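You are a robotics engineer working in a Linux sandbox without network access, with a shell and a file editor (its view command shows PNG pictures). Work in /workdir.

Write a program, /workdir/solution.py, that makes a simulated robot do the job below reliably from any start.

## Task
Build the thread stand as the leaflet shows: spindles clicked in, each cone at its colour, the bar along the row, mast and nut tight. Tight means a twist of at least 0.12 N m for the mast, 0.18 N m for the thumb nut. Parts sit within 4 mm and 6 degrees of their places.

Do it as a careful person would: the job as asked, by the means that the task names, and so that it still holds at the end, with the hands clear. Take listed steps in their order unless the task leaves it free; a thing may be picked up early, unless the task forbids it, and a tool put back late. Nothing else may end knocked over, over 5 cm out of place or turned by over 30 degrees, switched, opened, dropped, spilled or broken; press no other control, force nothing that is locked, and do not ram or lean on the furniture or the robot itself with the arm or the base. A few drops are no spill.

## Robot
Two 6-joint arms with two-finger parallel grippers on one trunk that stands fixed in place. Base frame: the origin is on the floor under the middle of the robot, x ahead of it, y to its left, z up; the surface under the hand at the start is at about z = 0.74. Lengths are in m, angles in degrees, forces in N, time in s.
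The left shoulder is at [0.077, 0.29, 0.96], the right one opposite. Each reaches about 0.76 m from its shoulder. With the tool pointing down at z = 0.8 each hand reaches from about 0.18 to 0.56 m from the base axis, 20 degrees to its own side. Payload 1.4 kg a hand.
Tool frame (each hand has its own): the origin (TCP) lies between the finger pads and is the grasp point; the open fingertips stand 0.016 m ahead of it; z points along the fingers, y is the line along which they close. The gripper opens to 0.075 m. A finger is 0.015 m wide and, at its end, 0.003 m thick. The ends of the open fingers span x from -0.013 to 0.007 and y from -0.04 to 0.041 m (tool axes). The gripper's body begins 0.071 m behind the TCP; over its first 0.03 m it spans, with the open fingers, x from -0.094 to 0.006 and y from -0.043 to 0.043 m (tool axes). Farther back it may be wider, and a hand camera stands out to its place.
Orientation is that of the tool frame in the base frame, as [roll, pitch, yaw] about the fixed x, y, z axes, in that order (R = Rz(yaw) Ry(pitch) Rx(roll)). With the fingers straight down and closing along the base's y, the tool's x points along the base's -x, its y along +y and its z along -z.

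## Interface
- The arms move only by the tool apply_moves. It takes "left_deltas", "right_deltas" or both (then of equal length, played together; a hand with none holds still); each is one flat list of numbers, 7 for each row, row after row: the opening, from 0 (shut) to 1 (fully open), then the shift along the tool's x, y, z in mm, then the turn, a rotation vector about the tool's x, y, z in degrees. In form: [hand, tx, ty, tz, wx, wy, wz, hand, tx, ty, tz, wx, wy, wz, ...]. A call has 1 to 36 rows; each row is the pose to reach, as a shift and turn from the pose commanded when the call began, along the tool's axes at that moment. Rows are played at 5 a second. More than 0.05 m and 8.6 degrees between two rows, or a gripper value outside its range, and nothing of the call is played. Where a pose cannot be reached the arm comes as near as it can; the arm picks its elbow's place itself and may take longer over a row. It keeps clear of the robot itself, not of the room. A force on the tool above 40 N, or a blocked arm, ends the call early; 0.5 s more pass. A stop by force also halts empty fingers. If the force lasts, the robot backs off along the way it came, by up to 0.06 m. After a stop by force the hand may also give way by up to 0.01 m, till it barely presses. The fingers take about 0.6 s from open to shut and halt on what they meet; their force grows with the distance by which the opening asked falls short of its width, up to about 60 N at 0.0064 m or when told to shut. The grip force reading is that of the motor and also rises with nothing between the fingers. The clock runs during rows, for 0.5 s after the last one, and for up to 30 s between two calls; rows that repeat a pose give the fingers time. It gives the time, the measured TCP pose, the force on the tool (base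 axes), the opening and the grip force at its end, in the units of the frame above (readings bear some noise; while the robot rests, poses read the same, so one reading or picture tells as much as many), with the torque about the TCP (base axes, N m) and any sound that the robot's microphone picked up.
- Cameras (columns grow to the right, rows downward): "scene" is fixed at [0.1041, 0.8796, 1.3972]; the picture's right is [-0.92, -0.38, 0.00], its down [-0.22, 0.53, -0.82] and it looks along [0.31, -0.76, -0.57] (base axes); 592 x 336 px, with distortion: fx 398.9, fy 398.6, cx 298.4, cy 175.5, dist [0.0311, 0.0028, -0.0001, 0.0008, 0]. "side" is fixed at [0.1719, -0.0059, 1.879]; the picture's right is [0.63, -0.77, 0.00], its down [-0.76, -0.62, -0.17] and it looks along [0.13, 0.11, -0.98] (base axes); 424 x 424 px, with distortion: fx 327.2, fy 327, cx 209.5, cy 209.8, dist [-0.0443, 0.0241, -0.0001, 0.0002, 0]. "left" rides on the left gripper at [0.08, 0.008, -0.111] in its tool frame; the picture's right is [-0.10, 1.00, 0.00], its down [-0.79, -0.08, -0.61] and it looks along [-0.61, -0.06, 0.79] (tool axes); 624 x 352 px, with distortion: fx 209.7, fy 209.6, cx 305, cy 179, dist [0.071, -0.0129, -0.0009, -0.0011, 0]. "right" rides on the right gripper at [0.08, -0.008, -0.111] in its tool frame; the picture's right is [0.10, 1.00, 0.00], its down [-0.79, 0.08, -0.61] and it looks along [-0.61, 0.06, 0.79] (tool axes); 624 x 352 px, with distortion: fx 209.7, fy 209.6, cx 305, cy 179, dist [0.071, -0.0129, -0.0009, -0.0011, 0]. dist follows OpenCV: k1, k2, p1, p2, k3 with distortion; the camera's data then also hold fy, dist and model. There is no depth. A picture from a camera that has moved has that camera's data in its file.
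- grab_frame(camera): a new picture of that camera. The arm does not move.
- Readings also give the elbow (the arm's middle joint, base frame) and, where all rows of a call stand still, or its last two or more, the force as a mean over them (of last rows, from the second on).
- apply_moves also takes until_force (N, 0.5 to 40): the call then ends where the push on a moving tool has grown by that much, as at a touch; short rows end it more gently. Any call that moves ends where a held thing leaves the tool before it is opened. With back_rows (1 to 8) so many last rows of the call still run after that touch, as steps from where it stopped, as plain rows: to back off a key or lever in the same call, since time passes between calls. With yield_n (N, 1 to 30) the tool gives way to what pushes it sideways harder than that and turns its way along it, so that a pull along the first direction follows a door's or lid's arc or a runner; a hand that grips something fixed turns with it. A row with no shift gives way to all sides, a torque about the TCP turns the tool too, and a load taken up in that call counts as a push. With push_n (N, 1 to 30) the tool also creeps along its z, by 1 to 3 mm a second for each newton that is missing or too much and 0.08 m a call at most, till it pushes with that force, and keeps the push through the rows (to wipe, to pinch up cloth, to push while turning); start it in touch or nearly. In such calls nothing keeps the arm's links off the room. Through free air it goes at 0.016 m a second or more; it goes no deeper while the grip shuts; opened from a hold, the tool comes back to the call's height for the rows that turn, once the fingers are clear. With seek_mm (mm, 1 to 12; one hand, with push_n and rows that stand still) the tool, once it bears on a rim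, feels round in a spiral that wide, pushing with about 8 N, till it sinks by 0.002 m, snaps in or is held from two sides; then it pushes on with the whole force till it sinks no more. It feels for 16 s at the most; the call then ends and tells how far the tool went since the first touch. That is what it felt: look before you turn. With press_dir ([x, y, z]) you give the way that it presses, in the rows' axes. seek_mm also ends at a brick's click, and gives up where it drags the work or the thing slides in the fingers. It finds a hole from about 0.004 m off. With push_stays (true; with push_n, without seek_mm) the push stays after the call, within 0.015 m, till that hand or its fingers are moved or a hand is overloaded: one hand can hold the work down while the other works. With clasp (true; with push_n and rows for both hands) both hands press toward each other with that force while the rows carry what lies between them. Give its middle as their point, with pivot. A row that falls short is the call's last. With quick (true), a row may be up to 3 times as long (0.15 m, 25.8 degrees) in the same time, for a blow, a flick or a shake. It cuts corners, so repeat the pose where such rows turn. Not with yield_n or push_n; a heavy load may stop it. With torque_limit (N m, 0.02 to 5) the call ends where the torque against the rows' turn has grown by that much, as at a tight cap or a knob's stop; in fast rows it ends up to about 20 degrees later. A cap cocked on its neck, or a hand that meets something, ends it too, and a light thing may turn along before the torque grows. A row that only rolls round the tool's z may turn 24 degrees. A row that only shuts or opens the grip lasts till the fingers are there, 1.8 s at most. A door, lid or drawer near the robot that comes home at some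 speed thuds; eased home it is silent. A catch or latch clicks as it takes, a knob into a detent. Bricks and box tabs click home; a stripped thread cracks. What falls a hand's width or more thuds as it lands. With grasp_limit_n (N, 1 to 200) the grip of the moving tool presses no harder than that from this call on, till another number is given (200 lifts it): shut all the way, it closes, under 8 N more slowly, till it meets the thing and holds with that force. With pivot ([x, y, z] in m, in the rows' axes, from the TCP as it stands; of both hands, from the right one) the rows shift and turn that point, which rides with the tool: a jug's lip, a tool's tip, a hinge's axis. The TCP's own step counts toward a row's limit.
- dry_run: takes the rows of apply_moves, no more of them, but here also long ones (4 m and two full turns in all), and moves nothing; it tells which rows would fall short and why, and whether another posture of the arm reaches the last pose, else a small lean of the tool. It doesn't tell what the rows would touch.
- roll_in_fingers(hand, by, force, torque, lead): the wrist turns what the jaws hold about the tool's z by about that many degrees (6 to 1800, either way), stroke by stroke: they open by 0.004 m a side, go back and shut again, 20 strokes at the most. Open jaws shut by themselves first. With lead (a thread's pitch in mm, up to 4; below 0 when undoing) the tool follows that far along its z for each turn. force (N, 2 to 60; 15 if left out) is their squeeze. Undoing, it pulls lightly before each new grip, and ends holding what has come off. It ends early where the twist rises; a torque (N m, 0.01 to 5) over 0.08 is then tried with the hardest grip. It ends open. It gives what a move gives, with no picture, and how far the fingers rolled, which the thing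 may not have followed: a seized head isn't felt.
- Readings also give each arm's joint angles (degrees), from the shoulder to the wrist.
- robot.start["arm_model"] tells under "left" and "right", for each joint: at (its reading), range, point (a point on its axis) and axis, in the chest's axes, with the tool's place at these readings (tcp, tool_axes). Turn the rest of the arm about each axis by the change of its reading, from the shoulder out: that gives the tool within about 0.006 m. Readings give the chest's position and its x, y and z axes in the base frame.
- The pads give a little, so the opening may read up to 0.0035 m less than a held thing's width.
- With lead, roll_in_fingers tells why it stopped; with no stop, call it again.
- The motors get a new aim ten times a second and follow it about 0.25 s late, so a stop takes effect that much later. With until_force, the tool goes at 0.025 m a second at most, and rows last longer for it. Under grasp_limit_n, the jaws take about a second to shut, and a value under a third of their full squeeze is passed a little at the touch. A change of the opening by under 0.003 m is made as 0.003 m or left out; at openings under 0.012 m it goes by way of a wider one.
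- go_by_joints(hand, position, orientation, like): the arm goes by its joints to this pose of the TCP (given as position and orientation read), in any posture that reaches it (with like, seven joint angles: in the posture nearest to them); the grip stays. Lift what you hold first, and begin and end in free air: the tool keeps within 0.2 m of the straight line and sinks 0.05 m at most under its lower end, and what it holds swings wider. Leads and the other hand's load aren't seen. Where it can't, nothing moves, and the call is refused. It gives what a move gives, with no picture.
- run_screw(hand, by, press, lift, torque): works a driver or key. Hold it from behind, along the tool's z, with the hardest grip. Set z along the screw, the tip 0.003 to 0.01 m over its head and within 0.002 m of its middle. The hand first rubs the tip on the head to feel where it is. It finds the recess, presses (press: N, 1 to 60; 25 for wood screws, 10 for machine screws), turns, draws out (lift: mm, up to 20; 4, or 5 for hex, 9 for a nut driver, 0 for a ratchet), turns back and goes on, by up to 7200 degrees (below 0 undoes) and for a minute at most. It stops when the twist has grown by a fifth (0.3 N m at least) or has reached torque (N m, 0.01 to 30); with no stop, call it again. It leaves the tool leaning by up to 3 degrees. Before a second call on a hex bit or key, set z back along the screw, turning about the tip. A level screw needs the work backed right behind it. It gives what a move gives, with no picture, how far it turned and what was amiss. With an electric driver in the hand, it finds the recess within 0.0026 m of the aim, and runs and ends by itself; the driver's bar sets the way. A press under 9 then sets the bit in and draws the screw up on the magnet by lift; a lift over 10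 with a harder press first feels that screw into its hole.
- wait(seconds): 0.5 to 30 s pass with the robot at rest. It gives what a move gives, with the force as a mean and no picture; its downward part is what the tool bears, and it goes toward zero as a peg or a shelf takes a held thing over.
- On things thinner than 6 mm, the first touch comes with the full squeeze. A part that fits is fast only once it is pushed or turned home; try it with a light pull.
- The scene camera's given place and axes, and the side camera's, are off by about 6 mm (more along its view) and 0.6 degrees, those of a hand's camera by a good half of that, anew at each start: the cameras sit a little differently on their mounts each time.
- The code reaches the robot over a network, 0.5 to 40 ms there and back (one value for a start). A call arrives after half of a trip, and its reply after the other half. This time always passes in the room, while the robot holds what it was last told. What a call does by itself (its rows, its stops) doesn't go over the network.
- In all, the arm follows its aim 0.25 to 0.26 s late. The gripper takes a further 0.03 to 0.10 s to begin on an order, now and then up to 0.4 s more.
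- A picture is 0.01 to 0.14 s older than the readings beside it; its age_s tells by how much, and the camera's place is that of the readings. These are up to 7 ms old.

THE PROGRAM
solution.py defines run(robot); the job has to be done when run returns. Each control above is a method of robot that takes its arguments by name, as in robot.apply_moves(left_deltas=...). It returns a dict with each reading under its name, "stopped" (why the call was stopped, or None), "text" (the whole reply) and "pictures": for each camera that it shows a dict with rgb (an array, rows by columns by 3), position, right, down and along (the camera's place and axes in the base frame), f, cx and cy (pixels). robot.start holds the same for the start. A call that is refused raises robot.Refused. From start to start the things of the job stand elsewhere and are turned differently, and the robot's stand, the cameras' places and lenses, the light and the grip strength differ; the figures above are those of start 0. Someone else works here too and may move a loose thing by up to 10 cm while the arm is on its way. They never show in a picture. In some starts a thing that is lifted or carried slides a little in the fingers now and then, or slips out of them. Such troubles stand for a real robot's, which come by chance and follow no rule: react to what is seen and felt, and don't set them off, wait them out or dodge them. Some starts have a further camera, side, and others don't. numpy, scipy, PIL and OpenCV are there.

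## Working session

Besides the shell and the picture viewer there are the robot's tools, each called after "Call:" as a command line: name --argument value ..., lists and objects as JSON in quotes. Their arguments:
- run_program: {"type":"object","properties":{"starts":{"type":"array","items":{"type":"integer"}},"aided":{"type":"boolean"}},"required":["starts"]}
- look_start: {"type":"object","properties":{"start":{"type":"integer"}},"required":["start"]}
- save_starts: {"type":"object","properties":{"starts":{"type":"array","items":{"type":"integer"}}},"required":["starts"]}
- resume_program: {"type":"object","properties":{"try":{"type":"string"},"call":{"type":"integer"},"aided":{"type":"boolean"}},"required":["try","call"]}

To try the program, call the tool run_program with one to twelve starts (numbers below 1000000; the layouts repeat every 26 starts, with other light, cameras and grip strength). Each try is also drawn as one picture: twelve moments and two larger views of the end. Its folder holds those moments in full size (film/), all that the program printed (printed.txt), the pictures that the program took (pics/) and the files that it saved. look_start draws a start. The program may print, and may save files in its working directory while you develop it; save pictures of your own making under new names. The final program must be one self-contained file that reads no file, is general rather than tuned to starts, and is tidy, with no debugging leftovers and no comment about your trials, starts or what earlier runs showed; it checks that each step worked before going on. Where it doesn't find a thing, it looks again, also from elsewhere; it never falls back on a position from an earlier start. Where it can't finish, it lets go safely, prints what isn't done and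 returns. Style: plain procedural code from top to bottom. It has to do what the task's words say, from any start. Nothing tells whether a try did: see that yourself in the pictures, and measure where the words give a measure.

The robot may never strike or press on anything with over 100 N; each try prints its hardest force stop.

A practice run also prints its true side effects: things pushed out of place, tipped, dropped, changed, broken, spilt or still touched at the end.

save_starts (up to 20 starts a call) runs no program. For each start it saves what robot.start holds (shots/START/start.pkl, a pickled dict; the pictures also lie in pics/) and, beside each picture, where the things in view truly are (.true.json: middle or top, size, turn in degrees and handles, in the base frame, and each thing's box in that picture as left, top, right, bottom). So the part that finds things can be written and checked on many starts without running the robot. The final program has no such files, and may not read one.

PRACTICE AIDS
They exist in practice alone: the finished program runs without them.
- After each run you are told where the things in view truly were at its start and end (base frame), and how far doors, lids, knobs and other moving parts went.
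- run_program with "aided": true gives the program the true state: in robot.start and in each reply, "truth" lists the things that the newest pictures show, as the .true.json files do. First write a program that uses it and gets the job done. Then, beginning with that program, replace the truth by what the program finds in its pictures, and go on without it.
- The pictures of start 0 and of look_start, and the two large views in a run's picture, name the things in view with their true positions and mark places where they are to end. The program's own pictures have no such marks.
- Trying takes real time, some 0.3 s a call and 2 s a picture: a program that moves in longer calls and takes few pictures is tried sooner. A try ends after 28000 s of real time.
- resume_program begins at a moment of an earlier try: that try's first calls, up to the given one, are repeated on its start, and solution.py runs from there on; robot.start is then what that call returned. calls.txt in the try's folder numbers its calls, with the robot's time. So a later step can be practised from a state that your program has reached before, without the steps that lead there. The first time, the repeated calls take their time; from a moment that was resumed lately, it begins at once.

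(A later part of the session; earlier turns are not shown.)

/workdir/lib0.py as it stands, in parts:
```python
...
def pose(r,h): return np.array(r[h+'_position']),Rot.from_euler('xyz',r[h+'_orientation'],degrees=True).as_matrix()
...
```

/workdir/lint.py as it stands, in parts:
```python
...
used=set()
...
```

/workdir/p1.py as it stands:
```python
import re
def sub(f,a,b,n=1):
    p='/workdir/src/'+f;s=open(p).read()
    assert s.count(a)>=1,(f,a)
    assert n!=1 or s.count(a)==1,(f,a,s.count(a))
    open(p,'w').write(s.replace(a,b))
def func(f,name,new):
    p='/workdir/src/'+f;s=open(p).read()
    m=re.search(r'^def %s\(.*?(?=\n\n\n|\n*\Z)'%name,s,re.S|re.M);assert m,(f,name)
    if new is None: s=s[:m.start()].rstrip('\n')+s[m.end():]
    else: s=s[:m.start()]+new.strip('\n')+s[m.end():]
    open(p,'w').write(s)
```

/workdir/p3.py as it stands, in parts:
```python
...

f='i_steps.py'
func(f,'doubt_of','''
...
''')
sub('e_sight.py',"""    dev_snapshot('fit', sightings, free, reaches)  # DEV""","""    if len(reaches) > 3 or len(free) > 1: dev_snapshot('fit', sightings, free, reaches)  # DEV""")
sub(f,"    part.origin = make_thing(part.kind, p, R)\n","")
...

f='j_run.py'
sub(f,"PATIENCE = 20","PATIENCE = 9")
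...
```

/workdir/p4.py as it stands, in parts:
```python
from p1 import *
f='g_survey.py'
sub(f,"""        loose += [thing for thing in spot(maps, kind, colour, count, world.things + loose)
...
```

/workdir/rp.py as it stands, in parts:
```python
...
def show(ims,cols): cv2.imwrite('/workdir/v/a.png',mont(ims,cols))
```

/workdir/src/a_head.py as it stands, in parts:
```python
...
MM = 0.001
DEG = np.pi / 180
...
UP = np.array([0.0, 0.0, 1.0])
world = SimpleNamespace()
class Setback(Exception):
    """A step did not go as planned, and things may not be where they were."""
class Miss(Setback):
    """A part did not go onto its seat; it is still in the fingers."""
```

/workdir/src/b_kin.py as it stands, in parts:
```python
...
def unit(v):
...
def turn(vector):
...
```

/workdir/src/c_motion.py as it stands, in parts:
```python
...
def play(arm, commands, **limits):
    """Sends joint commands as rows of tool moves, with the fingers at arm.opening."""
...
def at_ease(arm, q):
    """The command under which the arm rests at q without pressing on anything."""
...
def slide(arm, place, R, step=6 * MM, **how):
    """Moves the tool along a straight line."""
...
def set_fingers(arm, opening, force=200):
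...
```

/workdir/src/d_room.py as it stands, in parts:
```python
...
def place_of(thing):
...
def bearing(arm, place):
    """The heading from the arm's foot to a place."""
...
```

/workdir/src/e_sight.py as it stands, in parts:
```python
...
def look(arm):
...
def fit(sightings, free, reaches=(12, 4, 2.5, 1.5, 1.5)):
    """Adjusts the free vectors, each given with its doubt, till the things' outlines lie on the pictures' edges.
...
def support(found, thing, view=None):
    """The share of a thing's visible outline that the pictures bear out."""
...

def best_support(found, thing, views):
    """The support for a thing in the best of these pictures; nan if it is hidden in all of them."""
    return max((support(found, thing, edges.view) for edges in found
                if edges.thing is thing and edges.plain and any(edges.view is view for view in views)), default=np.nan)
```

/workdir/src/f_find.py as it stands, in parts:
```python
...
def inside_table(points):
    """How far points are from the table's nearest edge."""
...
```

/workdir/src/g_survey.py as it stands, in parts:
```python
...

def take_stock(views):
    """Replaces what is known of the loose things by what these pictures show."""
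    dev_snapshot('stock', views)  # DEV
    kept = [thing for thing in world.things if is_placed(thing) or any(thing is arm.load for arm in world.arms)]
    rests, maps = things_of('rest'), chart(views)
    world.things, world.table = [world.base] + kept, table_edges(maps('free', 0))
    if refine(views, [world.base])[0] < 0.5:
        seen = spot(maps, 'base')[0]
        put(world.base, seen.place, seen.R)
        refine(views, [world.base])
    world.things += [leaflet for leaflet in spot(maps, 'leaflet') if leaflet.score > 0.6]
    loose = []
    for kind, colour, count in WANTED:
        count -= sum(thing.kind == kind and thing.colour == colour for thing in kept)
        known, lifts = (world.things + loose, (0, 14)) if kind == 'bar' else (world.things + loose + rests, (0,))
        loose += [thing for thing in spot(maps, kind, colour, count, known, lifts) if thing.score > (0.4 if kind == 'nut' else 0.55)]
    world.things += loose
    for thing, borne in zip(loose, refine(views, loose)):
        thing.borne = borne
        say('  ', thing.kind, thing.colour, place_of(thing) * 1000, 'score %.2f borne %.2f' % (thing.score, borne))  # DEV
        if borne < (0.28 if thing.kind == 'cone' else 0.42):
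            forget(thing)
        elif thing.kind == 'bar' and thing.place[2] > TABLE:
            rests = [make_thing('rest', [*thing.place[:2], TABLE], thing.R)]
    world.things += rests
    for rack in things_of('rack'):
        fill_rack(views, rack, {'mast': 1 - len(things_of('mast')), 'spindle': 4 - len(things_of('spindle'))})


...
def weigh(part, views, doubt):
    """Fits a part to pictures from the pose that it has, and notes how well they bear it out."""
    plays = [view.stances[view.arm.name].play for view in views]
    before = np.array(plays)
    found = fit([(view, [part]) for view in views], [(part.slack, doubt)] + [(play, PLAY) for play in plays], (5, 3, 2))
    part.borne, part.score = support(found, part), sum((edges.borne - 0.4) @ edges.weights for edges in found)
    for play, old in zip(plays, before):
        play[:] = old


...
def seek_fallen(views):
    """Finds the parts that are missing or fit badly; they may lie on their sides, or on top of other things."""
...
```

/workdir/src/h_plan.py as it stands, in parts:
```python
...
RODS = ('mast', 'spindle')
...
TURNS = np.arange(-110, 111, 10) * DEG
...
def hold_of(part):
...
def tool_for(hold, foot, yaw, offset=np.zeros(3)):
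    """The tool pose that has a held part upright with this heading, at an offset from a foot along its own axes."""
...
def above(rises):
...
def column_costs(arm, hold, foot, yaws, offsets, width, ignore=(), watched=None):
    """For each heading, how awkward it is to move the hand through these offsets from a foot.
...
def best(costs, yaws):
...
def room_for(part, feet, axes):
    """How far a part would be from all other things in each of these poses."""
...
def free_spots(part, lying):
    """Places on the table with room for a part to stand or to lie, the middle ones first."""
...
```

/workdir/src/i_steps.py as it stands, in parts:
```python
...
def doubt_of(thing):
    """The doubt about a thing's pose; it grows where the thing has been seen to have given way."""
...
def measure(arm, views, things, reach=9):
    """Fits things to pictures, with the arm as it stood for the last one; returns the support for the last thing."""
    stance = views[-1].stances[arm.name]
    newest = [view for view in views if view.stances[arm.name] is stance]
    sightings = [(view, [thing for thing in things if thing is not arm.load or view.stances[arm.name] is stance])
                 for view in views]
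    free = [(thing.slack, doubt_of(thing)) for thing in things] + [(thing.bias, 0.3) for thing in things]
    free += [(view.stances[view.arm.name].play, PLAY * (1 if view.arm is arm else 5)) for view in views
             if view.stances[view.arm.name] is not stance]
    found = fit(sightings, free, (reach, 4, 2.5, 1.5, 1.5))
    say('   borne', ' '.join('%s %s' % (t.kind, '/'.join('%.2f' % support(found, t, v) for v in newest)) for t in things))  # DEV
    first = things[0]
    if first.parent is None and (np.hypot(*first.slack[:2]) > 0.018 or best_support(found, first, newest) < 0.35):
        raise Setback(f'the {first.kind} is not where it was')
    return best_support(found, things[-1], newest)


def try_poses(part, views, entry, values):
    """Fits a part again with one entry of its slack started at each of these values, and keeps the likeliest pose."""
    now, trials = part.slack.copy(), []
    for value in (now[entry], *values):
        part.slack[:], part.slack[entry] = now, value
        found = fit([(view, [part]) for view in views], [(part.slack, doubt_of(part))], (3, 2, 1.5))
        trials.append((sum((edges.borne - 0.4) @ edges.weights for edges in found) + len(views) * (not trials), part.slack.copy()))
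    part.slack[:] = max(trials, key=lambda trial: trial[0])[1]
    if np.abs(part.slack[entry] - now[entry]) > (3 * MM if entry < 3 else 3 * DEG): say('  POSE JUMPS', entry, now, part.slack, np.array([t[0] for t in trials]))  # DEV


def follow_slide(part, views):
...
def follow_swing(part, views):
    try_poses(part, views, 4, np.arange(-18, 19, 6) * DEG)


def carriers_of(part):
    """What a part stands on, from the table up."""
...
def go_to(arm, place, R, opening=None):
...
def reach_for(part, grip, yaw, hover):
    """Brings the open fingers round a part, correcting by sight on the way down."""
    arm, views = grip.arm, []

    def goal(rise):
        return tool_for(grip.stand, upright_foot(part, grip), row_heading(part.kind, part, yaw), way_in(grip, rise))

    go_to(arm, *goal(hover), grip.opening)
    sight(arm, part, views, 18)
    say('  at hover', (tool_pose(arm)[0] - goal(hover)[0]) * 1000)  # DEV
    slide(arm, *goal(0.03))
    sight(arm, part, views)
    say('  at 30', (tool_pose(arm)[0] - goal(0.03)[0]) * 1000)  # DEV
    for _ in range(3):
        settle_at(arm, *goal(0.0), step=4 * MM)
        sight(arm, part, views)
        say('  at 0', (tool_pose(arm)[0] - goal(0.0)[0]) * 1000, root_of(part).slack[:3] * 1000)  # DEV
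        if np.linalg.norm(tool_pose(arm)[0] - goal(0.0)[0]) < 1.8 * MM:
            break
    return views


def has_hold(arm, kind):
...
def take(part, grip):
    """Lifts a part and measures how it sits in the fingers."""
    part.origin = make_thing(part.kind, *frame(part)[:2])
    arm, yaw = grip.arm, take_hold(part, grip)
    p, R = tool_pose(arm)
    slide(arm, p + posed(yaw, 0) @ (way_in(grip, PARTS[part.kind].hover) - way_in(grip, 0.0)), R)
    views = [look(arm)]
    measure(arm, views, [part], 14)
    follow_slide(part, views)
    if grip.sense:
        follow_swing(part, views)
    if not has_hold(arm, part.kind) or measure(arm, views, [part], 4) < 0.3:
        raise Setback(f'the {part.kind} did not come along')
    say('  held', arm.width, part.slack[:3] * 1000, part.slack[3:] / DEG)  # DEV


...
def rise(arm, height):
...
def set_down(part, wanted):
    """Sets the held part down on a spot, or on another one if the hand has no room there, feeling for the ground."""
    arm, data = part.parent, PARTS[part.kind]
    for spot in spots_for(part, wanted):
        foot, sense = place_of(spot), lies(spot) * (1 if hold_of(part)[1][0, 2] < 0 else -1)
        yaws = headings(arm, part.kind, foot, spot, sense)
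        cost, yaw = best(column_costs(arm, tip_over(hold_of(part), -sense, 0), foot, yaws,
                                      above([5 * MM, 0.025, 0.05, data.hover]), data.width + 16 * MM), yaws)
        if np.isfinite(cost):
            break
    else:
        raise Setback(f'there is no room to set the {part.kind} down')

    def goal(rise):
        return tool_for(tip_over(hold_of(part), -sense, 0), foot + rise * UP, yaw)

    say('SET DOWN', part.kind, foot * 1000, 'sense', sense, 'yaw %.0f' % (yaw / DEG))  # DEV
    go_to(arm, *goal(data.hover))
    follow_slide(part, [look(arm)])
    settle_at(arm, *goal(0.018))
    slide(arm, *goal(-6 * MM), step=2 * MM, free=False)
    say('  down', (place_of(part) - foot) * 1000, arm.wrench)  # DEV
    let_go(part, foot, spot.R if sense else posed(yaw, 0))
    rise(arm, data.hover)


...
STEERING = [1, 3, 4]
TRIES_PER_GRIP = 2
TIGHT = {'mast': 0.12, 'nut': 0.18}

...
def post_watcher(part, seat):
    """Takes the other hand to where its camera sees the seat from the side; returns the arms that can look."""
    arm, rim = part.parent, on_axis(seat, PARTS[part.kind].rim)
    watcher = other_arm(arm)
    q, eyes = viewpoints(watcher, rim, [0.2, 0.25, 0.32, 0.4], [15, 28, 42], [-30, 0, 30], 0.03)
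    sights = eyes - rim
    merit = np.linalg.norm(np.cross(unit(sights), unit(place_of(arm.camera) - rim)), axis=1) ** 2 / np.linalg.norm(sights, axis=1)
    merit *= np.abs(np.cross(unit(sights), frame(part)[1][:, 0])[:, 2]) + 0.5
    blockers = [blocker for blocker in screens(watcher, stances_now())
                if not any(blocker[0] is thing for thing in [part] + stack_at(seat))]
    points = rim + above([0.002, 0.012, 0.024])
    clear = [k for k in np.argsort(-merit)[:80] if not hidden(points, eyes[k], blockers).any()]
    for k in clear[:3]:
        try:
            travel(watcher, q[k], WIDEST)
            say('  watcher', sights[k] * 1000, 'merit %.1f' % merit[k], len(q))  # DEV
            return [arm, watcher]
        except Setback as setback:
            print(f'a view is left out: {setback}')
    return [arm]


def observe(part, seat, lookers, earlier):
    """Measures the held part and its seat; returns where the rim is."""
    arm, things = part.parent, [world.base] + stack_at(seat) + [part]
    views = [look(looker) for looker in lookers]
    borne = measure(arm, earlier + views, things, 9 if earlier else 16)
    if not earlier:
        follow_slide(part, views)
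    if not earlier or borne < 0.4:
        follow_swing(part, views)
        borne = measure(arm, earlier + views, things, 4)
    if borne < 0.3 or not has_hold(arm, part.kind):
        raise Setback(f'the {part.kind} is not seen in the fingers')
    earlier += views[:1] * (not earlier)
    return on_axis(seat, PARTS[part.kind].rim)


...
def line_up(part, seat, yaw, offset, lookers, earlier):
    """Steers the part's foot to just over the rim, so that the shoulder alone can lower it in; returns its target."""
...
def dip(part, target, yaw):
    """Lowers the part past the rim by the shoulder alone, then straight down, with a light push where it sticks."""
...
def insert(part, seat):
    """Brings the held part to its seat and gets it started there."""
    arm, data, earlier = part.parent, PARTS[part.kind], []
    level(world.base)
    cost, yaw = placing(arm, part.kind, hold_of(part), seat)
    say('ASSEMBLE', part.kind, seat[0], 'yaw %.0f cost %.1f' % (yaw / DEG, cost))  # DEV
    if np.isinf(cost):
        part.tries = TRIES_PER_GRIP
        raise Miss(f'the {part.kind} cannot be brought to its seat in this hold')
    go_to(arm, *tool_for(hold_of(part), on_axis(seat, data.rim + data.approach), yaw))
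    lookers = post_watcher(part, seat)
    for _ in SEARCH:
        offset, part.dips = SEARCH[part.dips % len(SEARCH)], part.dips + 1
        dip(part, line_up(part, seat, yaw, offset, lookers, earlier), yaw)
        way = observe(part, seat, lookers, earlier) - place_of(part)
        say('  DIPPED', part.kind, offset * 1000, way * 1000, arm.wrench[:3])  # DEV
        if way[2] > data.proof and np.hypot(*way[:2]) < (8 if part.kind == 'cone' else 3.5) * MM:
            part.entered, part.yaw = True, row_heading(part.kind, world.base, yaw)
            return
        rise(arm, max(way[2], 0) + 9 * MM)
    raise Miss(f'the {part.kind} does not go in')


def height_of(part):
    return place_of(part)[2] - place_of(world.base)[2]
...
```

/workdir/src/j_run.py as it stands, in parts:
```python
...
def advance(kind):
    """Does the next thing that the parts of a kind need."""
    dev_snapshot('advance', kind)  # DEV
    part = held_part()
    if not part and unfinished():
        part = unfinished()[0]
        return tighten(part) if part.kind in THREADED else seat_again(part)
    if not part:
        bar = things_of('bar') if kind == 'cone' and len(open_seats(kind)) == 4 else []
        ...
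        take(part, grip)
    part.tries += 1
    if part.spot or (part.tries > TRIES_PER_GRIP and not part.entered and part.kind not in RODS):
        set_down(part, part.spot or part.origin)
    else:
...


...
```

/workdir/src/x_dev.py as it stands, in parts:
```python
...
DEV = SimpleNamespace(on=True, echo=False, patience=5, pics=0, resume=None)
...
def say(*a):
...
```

View /workdir/v/a.png

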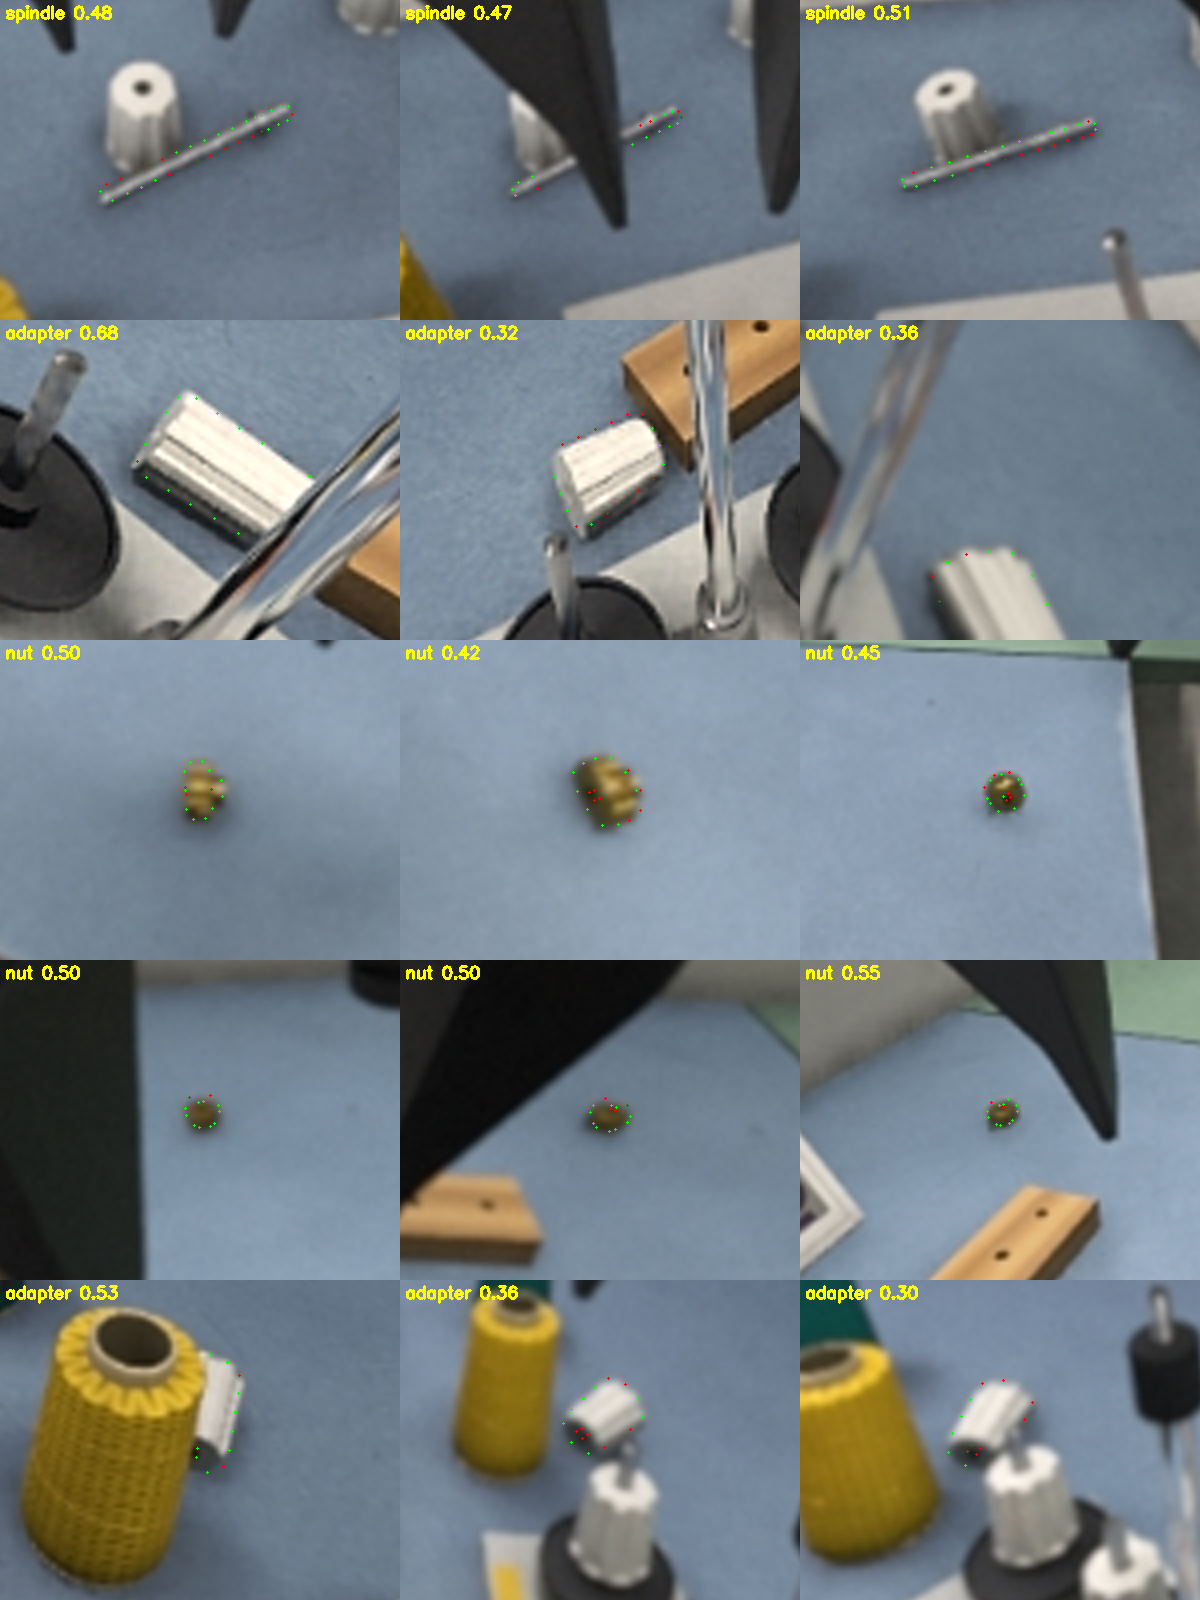

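```bash
cd /workdir; cat > e_5.py <<'E'
from p1 import *
sub('i_steps.py',"""    if first.parent is None and (np.hypot(*first.slack[:2]) > 0.018 or best_support(found, first, newest) < 0.35):
        raise""","""    if first.parent is None and (np.linalg.norm(first.slack[:3]) > 0.018 or things[1:] and best_support(found, first, newest) < 0.3):
        raise""")
func('i_steps.py','try_poses','''
def try_poses(part, views, entry, values):
    """Fits a part again with one entry of its slack started at each of these values, and keeps the likeliest pose."""
    now, trials = part.slack.copy(), []
    for value in (now[entry], *values):
        part.slack[:], part.slack[entry] = now, value
        score = merit(fit([(view, [part]) for view in views], [(part.slack, doubt_of(part))], (3, 2, 1.5)))
        trials.append((score if trials else max(score, 0) + 1.5 * len(views), part.slack.copy()))
    part.slack[:] = max(trials, key=lambda trial: trial[0])[1]
    if np.abs(part.slack[entry] - now[entry]) > (3 * MM if entry < 3 else 3 * DEG): say('  POSE JUMPS', entry, now[:3] * 1000, now[3:] / DEG, part.slack[:3] * 1000, part.slack[3:] / DEG, np.array([t[0] for t in trials]))  # DEV
''')
sub('g_survey.py',"support(found, part), sum((edges.borne - 0.4) @ edges.weights for edges in found)","support(found, part), merit(found)")
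sub('e_sight.py','''def best_support(''','''def merit(found):
    """How far the edges that are borne out outweigh those that are not."""
    return sum((edges.borne - 0.4) @ edges.weights for edges in found)


def best_support(''')
sub('i_steps.py',"""    merit = np.linalg.norm(np.cross(unit(sights), unit(place_of(arm.camera) - rim)), axis=1) ** 2 / np.linalg.norm(sights, axis=1)
    merit *= ""","""    worth = np.linalg.norm(np.cross(unit(sights), unit(place_of(arm.camera) - rim)), axis=1) ** 2 / np.linalg.norm(sights, axis=1)
    worth *= """)
sub('i_steps.py',"np.argsort(-merit)","np.argsort(-worth)")
sub('i_steps.py',"% merit[k]","% worth[k]")
sub('i_steps.py',"np.arange(-18, 19, 6) * DEG)","np.arange(-7, 8) * (2 if part.kind in RODS + ('bar',) else 7) * DEG)")
func('i_steps.py','sight','''
def sight(arm, part, views, least, reach=9):
    """Adds a picture to the views and locates a part in them; after several setbacks less of it has to show."""
    views.append(look(arm))
    if measure(arm, views[-3:], carriers_of(part) + [part], reach) < least / (1 + (world.setbacks > 2)):
        raise Setback(f'the {part.kind} is not where it was')
''')
sub('i_steps.py',"sight(arm, part, views, 18)","sight(arm, part, views, 0.35, 18)")
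sub('i_steps.py',"""    slide(arm, *goal(0.03))
    sight(arm, part, views)""","""    slide(arm, *goal(0.03))
    sight(arm, part, views, 0.2)""")
sub('i_steps.py',"""step=4 * MM)
        sight(arm, part, views)""","""step=4 * MM)
        sight(arm, part, views, 0)""")
sub('i_steps.py',"""first)
        sight(arm, part, views)""","""first)
        sight(arm, part, views, 0.2)""")
sub('i_steps.py',"""    if not has_hold(arm, part.kind) or measure(arm, views, [part], 4) < 0.3:
        raise Setback(f'the {part.kind} did not come along')
""","""    measure(arm, views, [part], 4)
    if not has_hold(arm, part.kind):
        raise Setback(f'the {part.kind} did not come along')
""")
sub('i_steps.py',"""    if not earlier or borne < 0.4:
""","""    if not earlier or borne < 0.5:
""")
sub('i_steps.py',"""    if borne < 0.3 or not has_hold(arm, part.kind):
        raise Setback(f'the {part.kind} is not seen in the fingers')
""","""    if not has_hold(arm, part.kind):
        raise Setback(f'the {part.kind} has left the fingers')
    if borne < 0.3:
        raise Miss(f'the {part.kind} is not made out in the fingers')
""")
sub('i_steps.py',"""        part.tries = TRIES_PER_GRIP
        raise Miss""","""        part.tries = np.inf
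        raise Miss""")
sub('i_steps.py',"""        dip(part, line_up(part, seat, yaw, offset, lookers, earlier), yaw)
""","""        target, leaning = line_up(part, seat, yaw, offset, lookers, earlier), part.slack[4]
        dip(part, target, yaw)
""")
sub('i_steps.py',"""        rise(arm, max(way[2], 0) + 9 * MM)
""","""        rise(arm, max(way[2], 0) + 9 * MM)
        if abs(part.slack[4] - leaning) > 8 * DEG and part.kind not in RODS:
            part.tries = np.inf
            raise Miss(f'the {part.kind} has turned in the fingers')
""")
sub('i_steps.py',"""    else:
        raise Setback(f'there is no room to set the {part.kind} down')
""","""    else:
        part.tries, part.spot = 0, None
        raise Setback(f'there is no room to set the {part.kind} down')
""")
sub('i_steps.py',"""    follow_slide(part, [look(arm)])
""","""    views = [look(arm)]
    follow_slide(part, views)
    follow_swing(part, views)
""")
sub('i_steps.py',"TRIES_PER_GRIP = 2\n","")
sub('j_run.py',"(part.tries > TRIES_PER_GRIP and not part.entered and part.kind not in RODS)","(part.tries > (4 if part.kind in RODS else 2) and not part.entered)")
sub('j_run.py',"""                take_stock(views)
""","""                take_stock(views)
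        seek_fallen(views)
""")
E
python3 e_5.py; cat > m_drop.py <<'E'

DROP = dict(KINDS)
STOP = STOPKIND
_move_through, _advance = move_through, advance


def move_through(arm, postures):
    part = arm.load
    if not (part and DROP.get(part.kind) is not None and part.tries == 1 and not part.spot):
        return _move_through(arm, postures)
    tilt = DROP.pop(part.kind)
    rng = np.random.default_rng(int(abs(arm.q.sum()) * 1e6))
    spots = [s for s in free_spots(part, False) if inside_table(s.place) > 0.11 and room_for(part, s.place[None], s.R)[0] > 0.035]
    spots.sort(key=lambda s: np.linalg.norm(s.place - place_of(part)) + rng.uniform(0, 0.1))
    for s in spots:
        foot = s.place + (0.03 if tilt else 0.12) * UP
        yaws = bearing(arm, foot) + TURNS
        hold = hold_of(part)
        hold = hold[0], hold[1] @ turn([rng.uniform(-.2, .2) * bool(tilt), -tilt * DEG, 0]).T
        cost, yaw = best(column_costs(arm, hold, foot, yaws, above([0, 0.02]), 0.075), yaws)
        if np.isfinite(cost):
            break
    else:
        say('NO DROP'); return _move_through(arm, postures)
    go_to(arm, *tool_for(hold, foot, yaw))
    say('DROP', part.kind, foot * 1000)
    arm.opening = 0.075
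    play(arm, [at_ease(arm, arm.q)] * 6, grasp_limit_n=200)
    arm.load = None; rise(arm, 0.09); arm.load = part
    set_fingers(arm, 0)
    raise Setback('dev drop')


def advance(kind):
    if kind == STOP:
        raise SystemExit
    _advance(kind)


_run = run
def main(robot):
    try: _run(robot)
    except SystemExit: say('STOP')
E
mk(){ sed "s/KINDS/$1/; s/STOPKIND/$2/" m_drop.py > m_tmp.py; python3 build.py dev m_tmp.py; }; mk "mast=0,spindle=0" "'dish'"; python3 lint.py; cat t5a.txt
```

```text
2303 lines
unused ['finger', 'os']
3  mas r35/0 spi r40/1 l45/1 r30/0 l30/0 dis r40/1 r-15/4 r25/0 r30/0 ada l40/1 r40/2 l25/0 l30/0 con l40/1 l15/3 l25/0 l25/3 bar r30/2 nut r30/2 76
8  mas r30/0 spi r40/1 l40/1 r25/0 r30/0 dis r40/1 l45/3 r30/0 r25/0 ada l40/1 r45/4 l30/0 l15/1 con [bar l40 L7 to [0.56 0.1 ] 135] l60/5 l-20/6 l30/0 l35/5 bar l35/3 nut r30/1 84
12  mas r30/0 spi l40/1 r45/1 r20/0 r30/0 dis r40/1 r-25/5 r25/0 r25/0 ada r40/1 l0/2 l25/0 l30/0 con [bar l40 L7 to [0.56 0.05] 135] l40/2 l20/4 l25/0 l35/1 bar l30/3 nut r30/1 85
15  mas l35/1 spi r40/1 l40/1 r30/0 l25/0 dis r40/1 l40/1 r40/1 r-15/3 ada l35/1 l5/2 l20/0 l20/1 con [bar r25 L-7 to [ 0.44 -0.2 ] 0] l40/1 l10/1 l25/0 l25/0 bar r35/3 nut r40/2 87
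16  mas r35/0 spi r40/1 l40/1 r20/0 r30/0 dis r40/1 l45/2 r25/0 r30/0 ada r40/1 l40/1 r25/0 l30/0 con l40/2 l15/3 l25/0 l30/0 bar r30/2 nut r35/1 80
```

Call:
run_program --starts '[11,13,23]'

```text
start 11: the program ran to its end; ended at 965 s after 329 calls; force stops 0; side effects: none; picture: runs/047_start11/film.png
truly, at the start (base frame, m): thread stand base middle [0.389, -0.042, 0.755], turned -94.0 degrees; cone dish middle [0.261, -0.256, 0.747], turned -92.0 degrees; cone adapter middle [0.517, 0.053, 0.761], turned 139.0 degrees; yellow thread cone middle [0.429, 0.235, 0.796], turned -83.0 degrees; cone dish middle [0.322, -0.416, 0.747], turned -171.0 degrees; cone adapter middle [0.599, -0.159, 0.761], turned 135.0 degrees; orange thread cone middle [0.273, 0.207, 0.796], turned -29.0 degrees; cone dish middle [0.401, -0.307, 0.747], turned 53.0 degrees; cone adapter middle [0.489, 0.147, 0.761], turned 122.0 degrees; teal thread cone middle [0.459, 0.336, 0.796], turned 39.0 degrees; cone dish middle [0.444, -0.416, 0.747], turned -21.0 degrees; cone adapter middle [0.592, 0.028, 0.761], turned -20.0 degrees; purple thread cone middle [0.313, 0.36, 0.796], turned -7.0 degrees; thread guide bar middle [0.278, -0.042, 0.758], turned -89.0 degrees; spindle middle [0.521, -0.062, 0.799], turned -92.0 degrees; spindle middle [0.519, -0.107, 0.799], turned -92.0 degrees
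truly, at the end (base frame, m): thread stand base middle [0.389, -0.042, 0.755], turned -94.0 degrees; cone dish middle [0.261, -0.256, 0.747], turned -92.0 degrees; cone adapter middle [0.517, 0.053, 0.761], turned 139.0 degrees; yellow thread cone middle [0.429, 0.235, 0.796], turned -83.0 degrees; cone dish middle [0.322, -0.416, 0.747], turned -171.0 degrees; cone adapter middle [0.599, -0.159, 0.761], turned 135.0 degrees; orange thread cone middle [0.273, 0.207, 0.796], turned -29.0 degrees; cone dish middle [0.401, -0.307, 0.747], turned 53.0 degrees; cone adapter middle [0.489, 0.147, 0.761], turned 122.0 degrees; teal thread cone middle [0.459, 0.336, 0.796], turned 39.0 degrees; cone dish middle [0.444, -0.416, 0.747], turned -21.0 degrees; cone adapter middle [0.592, 0.028, 0.761], turned -20.0 degrees; purple thread cone middle [0.313, 0.36, 0.796], turned -7.0 degrees; thread guide bar middle [0.278, -0.042, 0.758], turned -89.0 degrees; spindle middle [0.521, -0.062, 0.799], turned -92.0 degrees; spindle middle [0.519, -0.107, 0.799], turned -92.0 degrees

start 13: the program ran to its end; ended at 1094 s after 373 calls; force stops 0; side effects: none; picture: runs/047_start13/film.png
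truly, at the start (base frame, m): thread stand base middle [0.411, -0.032, 0.755], turned -92.0 degrees; cone dish middle [0.284, -0.28, 0.747], turned 86.0 degrees; cone adapter middle [0.523, 0.295, 0.761], turned -4.0 degrees; yellow thread cone middle [0.469, 0.204, 0.796], turned 100.0 degrees; cone dish middle [0.381, -0.39, 0.747], turned -171.0 degrees; cone adapter middle [0.601, 0.267, 0.761], turned 58.0 degrees; orange thread cone middle [0.34, 0.229, 0.796], turned 167.0 degrees; cone dish middle [0.289, -0.369, 0.747], turned 84.0 degrees; cone adapter middle [0.237, 0.189, 0.761], turned -99.0 degrees; teal thread cone middle [0.47, 0.4, 0.796], turned -72.0 degrees; cone dish middle [0.622, -0.45, 0.747], turned -17.0 degrees; cone adapter middle [0.603, 0.085, 0.761], turned 154.0 degrees; purple thread cone middle [0.323, 0.335, 0.796], turned -73.0 degrees; thread guide bar middle [0.304, -0.019, 0.758], turned -98.0 degrees; spindle middle [0.552, 0.001, 0.799], turned -75.0 degrees; spindle middle [0.563, -0.042, 0.799], turned -75.0 degrees
truly, at the end (base frame, m): thread stand base middle [0.411, -0.032, 0.755], turned -92.0 degrees; cone dish middle [0.284, -0.28, 0.747], turned 86.0 degrees; cone adapter middle [0.523, 0.295, 0.761], turned -4.0 degrees; yellow thread cone middle [0.469, 0.204, 0.796], turned 100.0 degrees; cone dish middle [0.381, -0.39, 0.747], turned -171.0 degrees; cone adapter middle [0.601, 0.267, 0.761], turned 58.0 degrees; orange thread cone middle [0.34, 0.229, 0.796], turned 167.0 degrees; cone dish middle [0.289, -0.369, 0.747], turned 84.0 degrees; cone adapter middle [0.237, 0.189, 0.761], turned -99.0 degrees; teal thread cone middle [0.47, 0.4, 0.796], turned -72.0 degrees; cone dish middle [0.622, -0.45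, 0.747], turned -17.0 degrees; cone adapter middle [0.603, 0.085, 0.761], turned 154.0 degrees; purple thread cone middle [0.323, 0.335, 0.796], turned -73.0 degrees; thread guide bar middle [0.304, -0.019, 0.758], turned -98.0 degrees; spindle middle [0.552, 0.001, 0.799], turned -76.0 degrees; spindle middle [0.563, -0.042, 0.799], turned -76.0 degrees

start 23: the program ran to its end; ended at 1087 s after 362 calls; force stops 0; side effects: none; picture: runs/047_start23/film.png
truly, at the start (base frame, m): thread stand base middle [0.426, 0.07, 0.755], turned -93.0 degrees; cone dish middle [0.313, -0.238, 0.747], turned 70.0 degrees; cone adapter middle [0.442, 0.524, 0.761], turned -147.0 degrees; yellow thread cone middle [0.367, 0.311, 0.796], turned 158.0 degrees; cone dish middle [0.275, -0.376, 0.747], turned 79.0 degrees; cone adapter middle [0.638, 0.316, 0.761], turned 139.0 degrees; orange thread cone middle [0.263, 0.253, 0.796], turned 41.0 degrees; cone dish middle [0.414, -0.164, 0.747], turned -95.0 degrees; cone adapter middle [0.606, 0.219, 0.761], turned 12.0 degrees; teal thread cone middle [0.383, 0.44, 0.796], turned -54.0 degrees; cone dish middle [0.426, -0.298, 0.747], turned -63.0 degrees; cone adapter middle [0.458, 0.322, 0.761], turned 51.0 degrees; purple thread cone middle [0.264, 0.423, 0.796], turned -45.0 degrees; thread guide bar middle [0.29, -0.002, 0.758], turned -106.0 degrees; spindle middle [0.572, 0.038, 0.799], turned -99.0 degrees; spindle middle [0.565, -0.006, 0.799], turned -99.0 degrees
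truly, at the end (base frame, m): thread stand base middle [0.426, 0.07, 0.755], turned -93.0 degrees; cone dish middle [0.313, -0.238, 0.747], turned 70.0 degrees; cone adapter middle [0.442, 0.524, 0.761], turned -147.0 degrees; yellow thread cone middle [0.367, 0.311, 0.796], turned 158.0 degrees; cone dish middle [0.275, -0.376, 0.747], turned 79.0 degrees; cone adapter middle [0.638, 0.316, 0.761], turned 139.0 degrees; orange thread cone middle [0.263, 0.253, 0.796], turned 41.0 degrees; cone dish middle [0.414, -0.164, 0.747], turned -95.0 degrees; cone adapter middle [0.606, 0.219, 0.761], turned 12.0 degrees; teal thread cone middle [0.383, 0.44, 0.796], turned -54.0 degrees; cone dish middle [0.426, -0.298, 0.747], turned -63.0 degrees; cone adapter middle [0.458, 0.322, 0.761], turned 51.0 degrees; purple thread cone middle [0.264, 0.423, 0.796], turned -45.0 degrees; thread guide bar middle [0.29, -0.002, 0.758], turned -106.0 degrees; spindle middle [0.572, 0.038, 0.799], turned -99.0 degrees; spindle middle [0.564, -0.006, 0.799], turned -99.0 degrees
```

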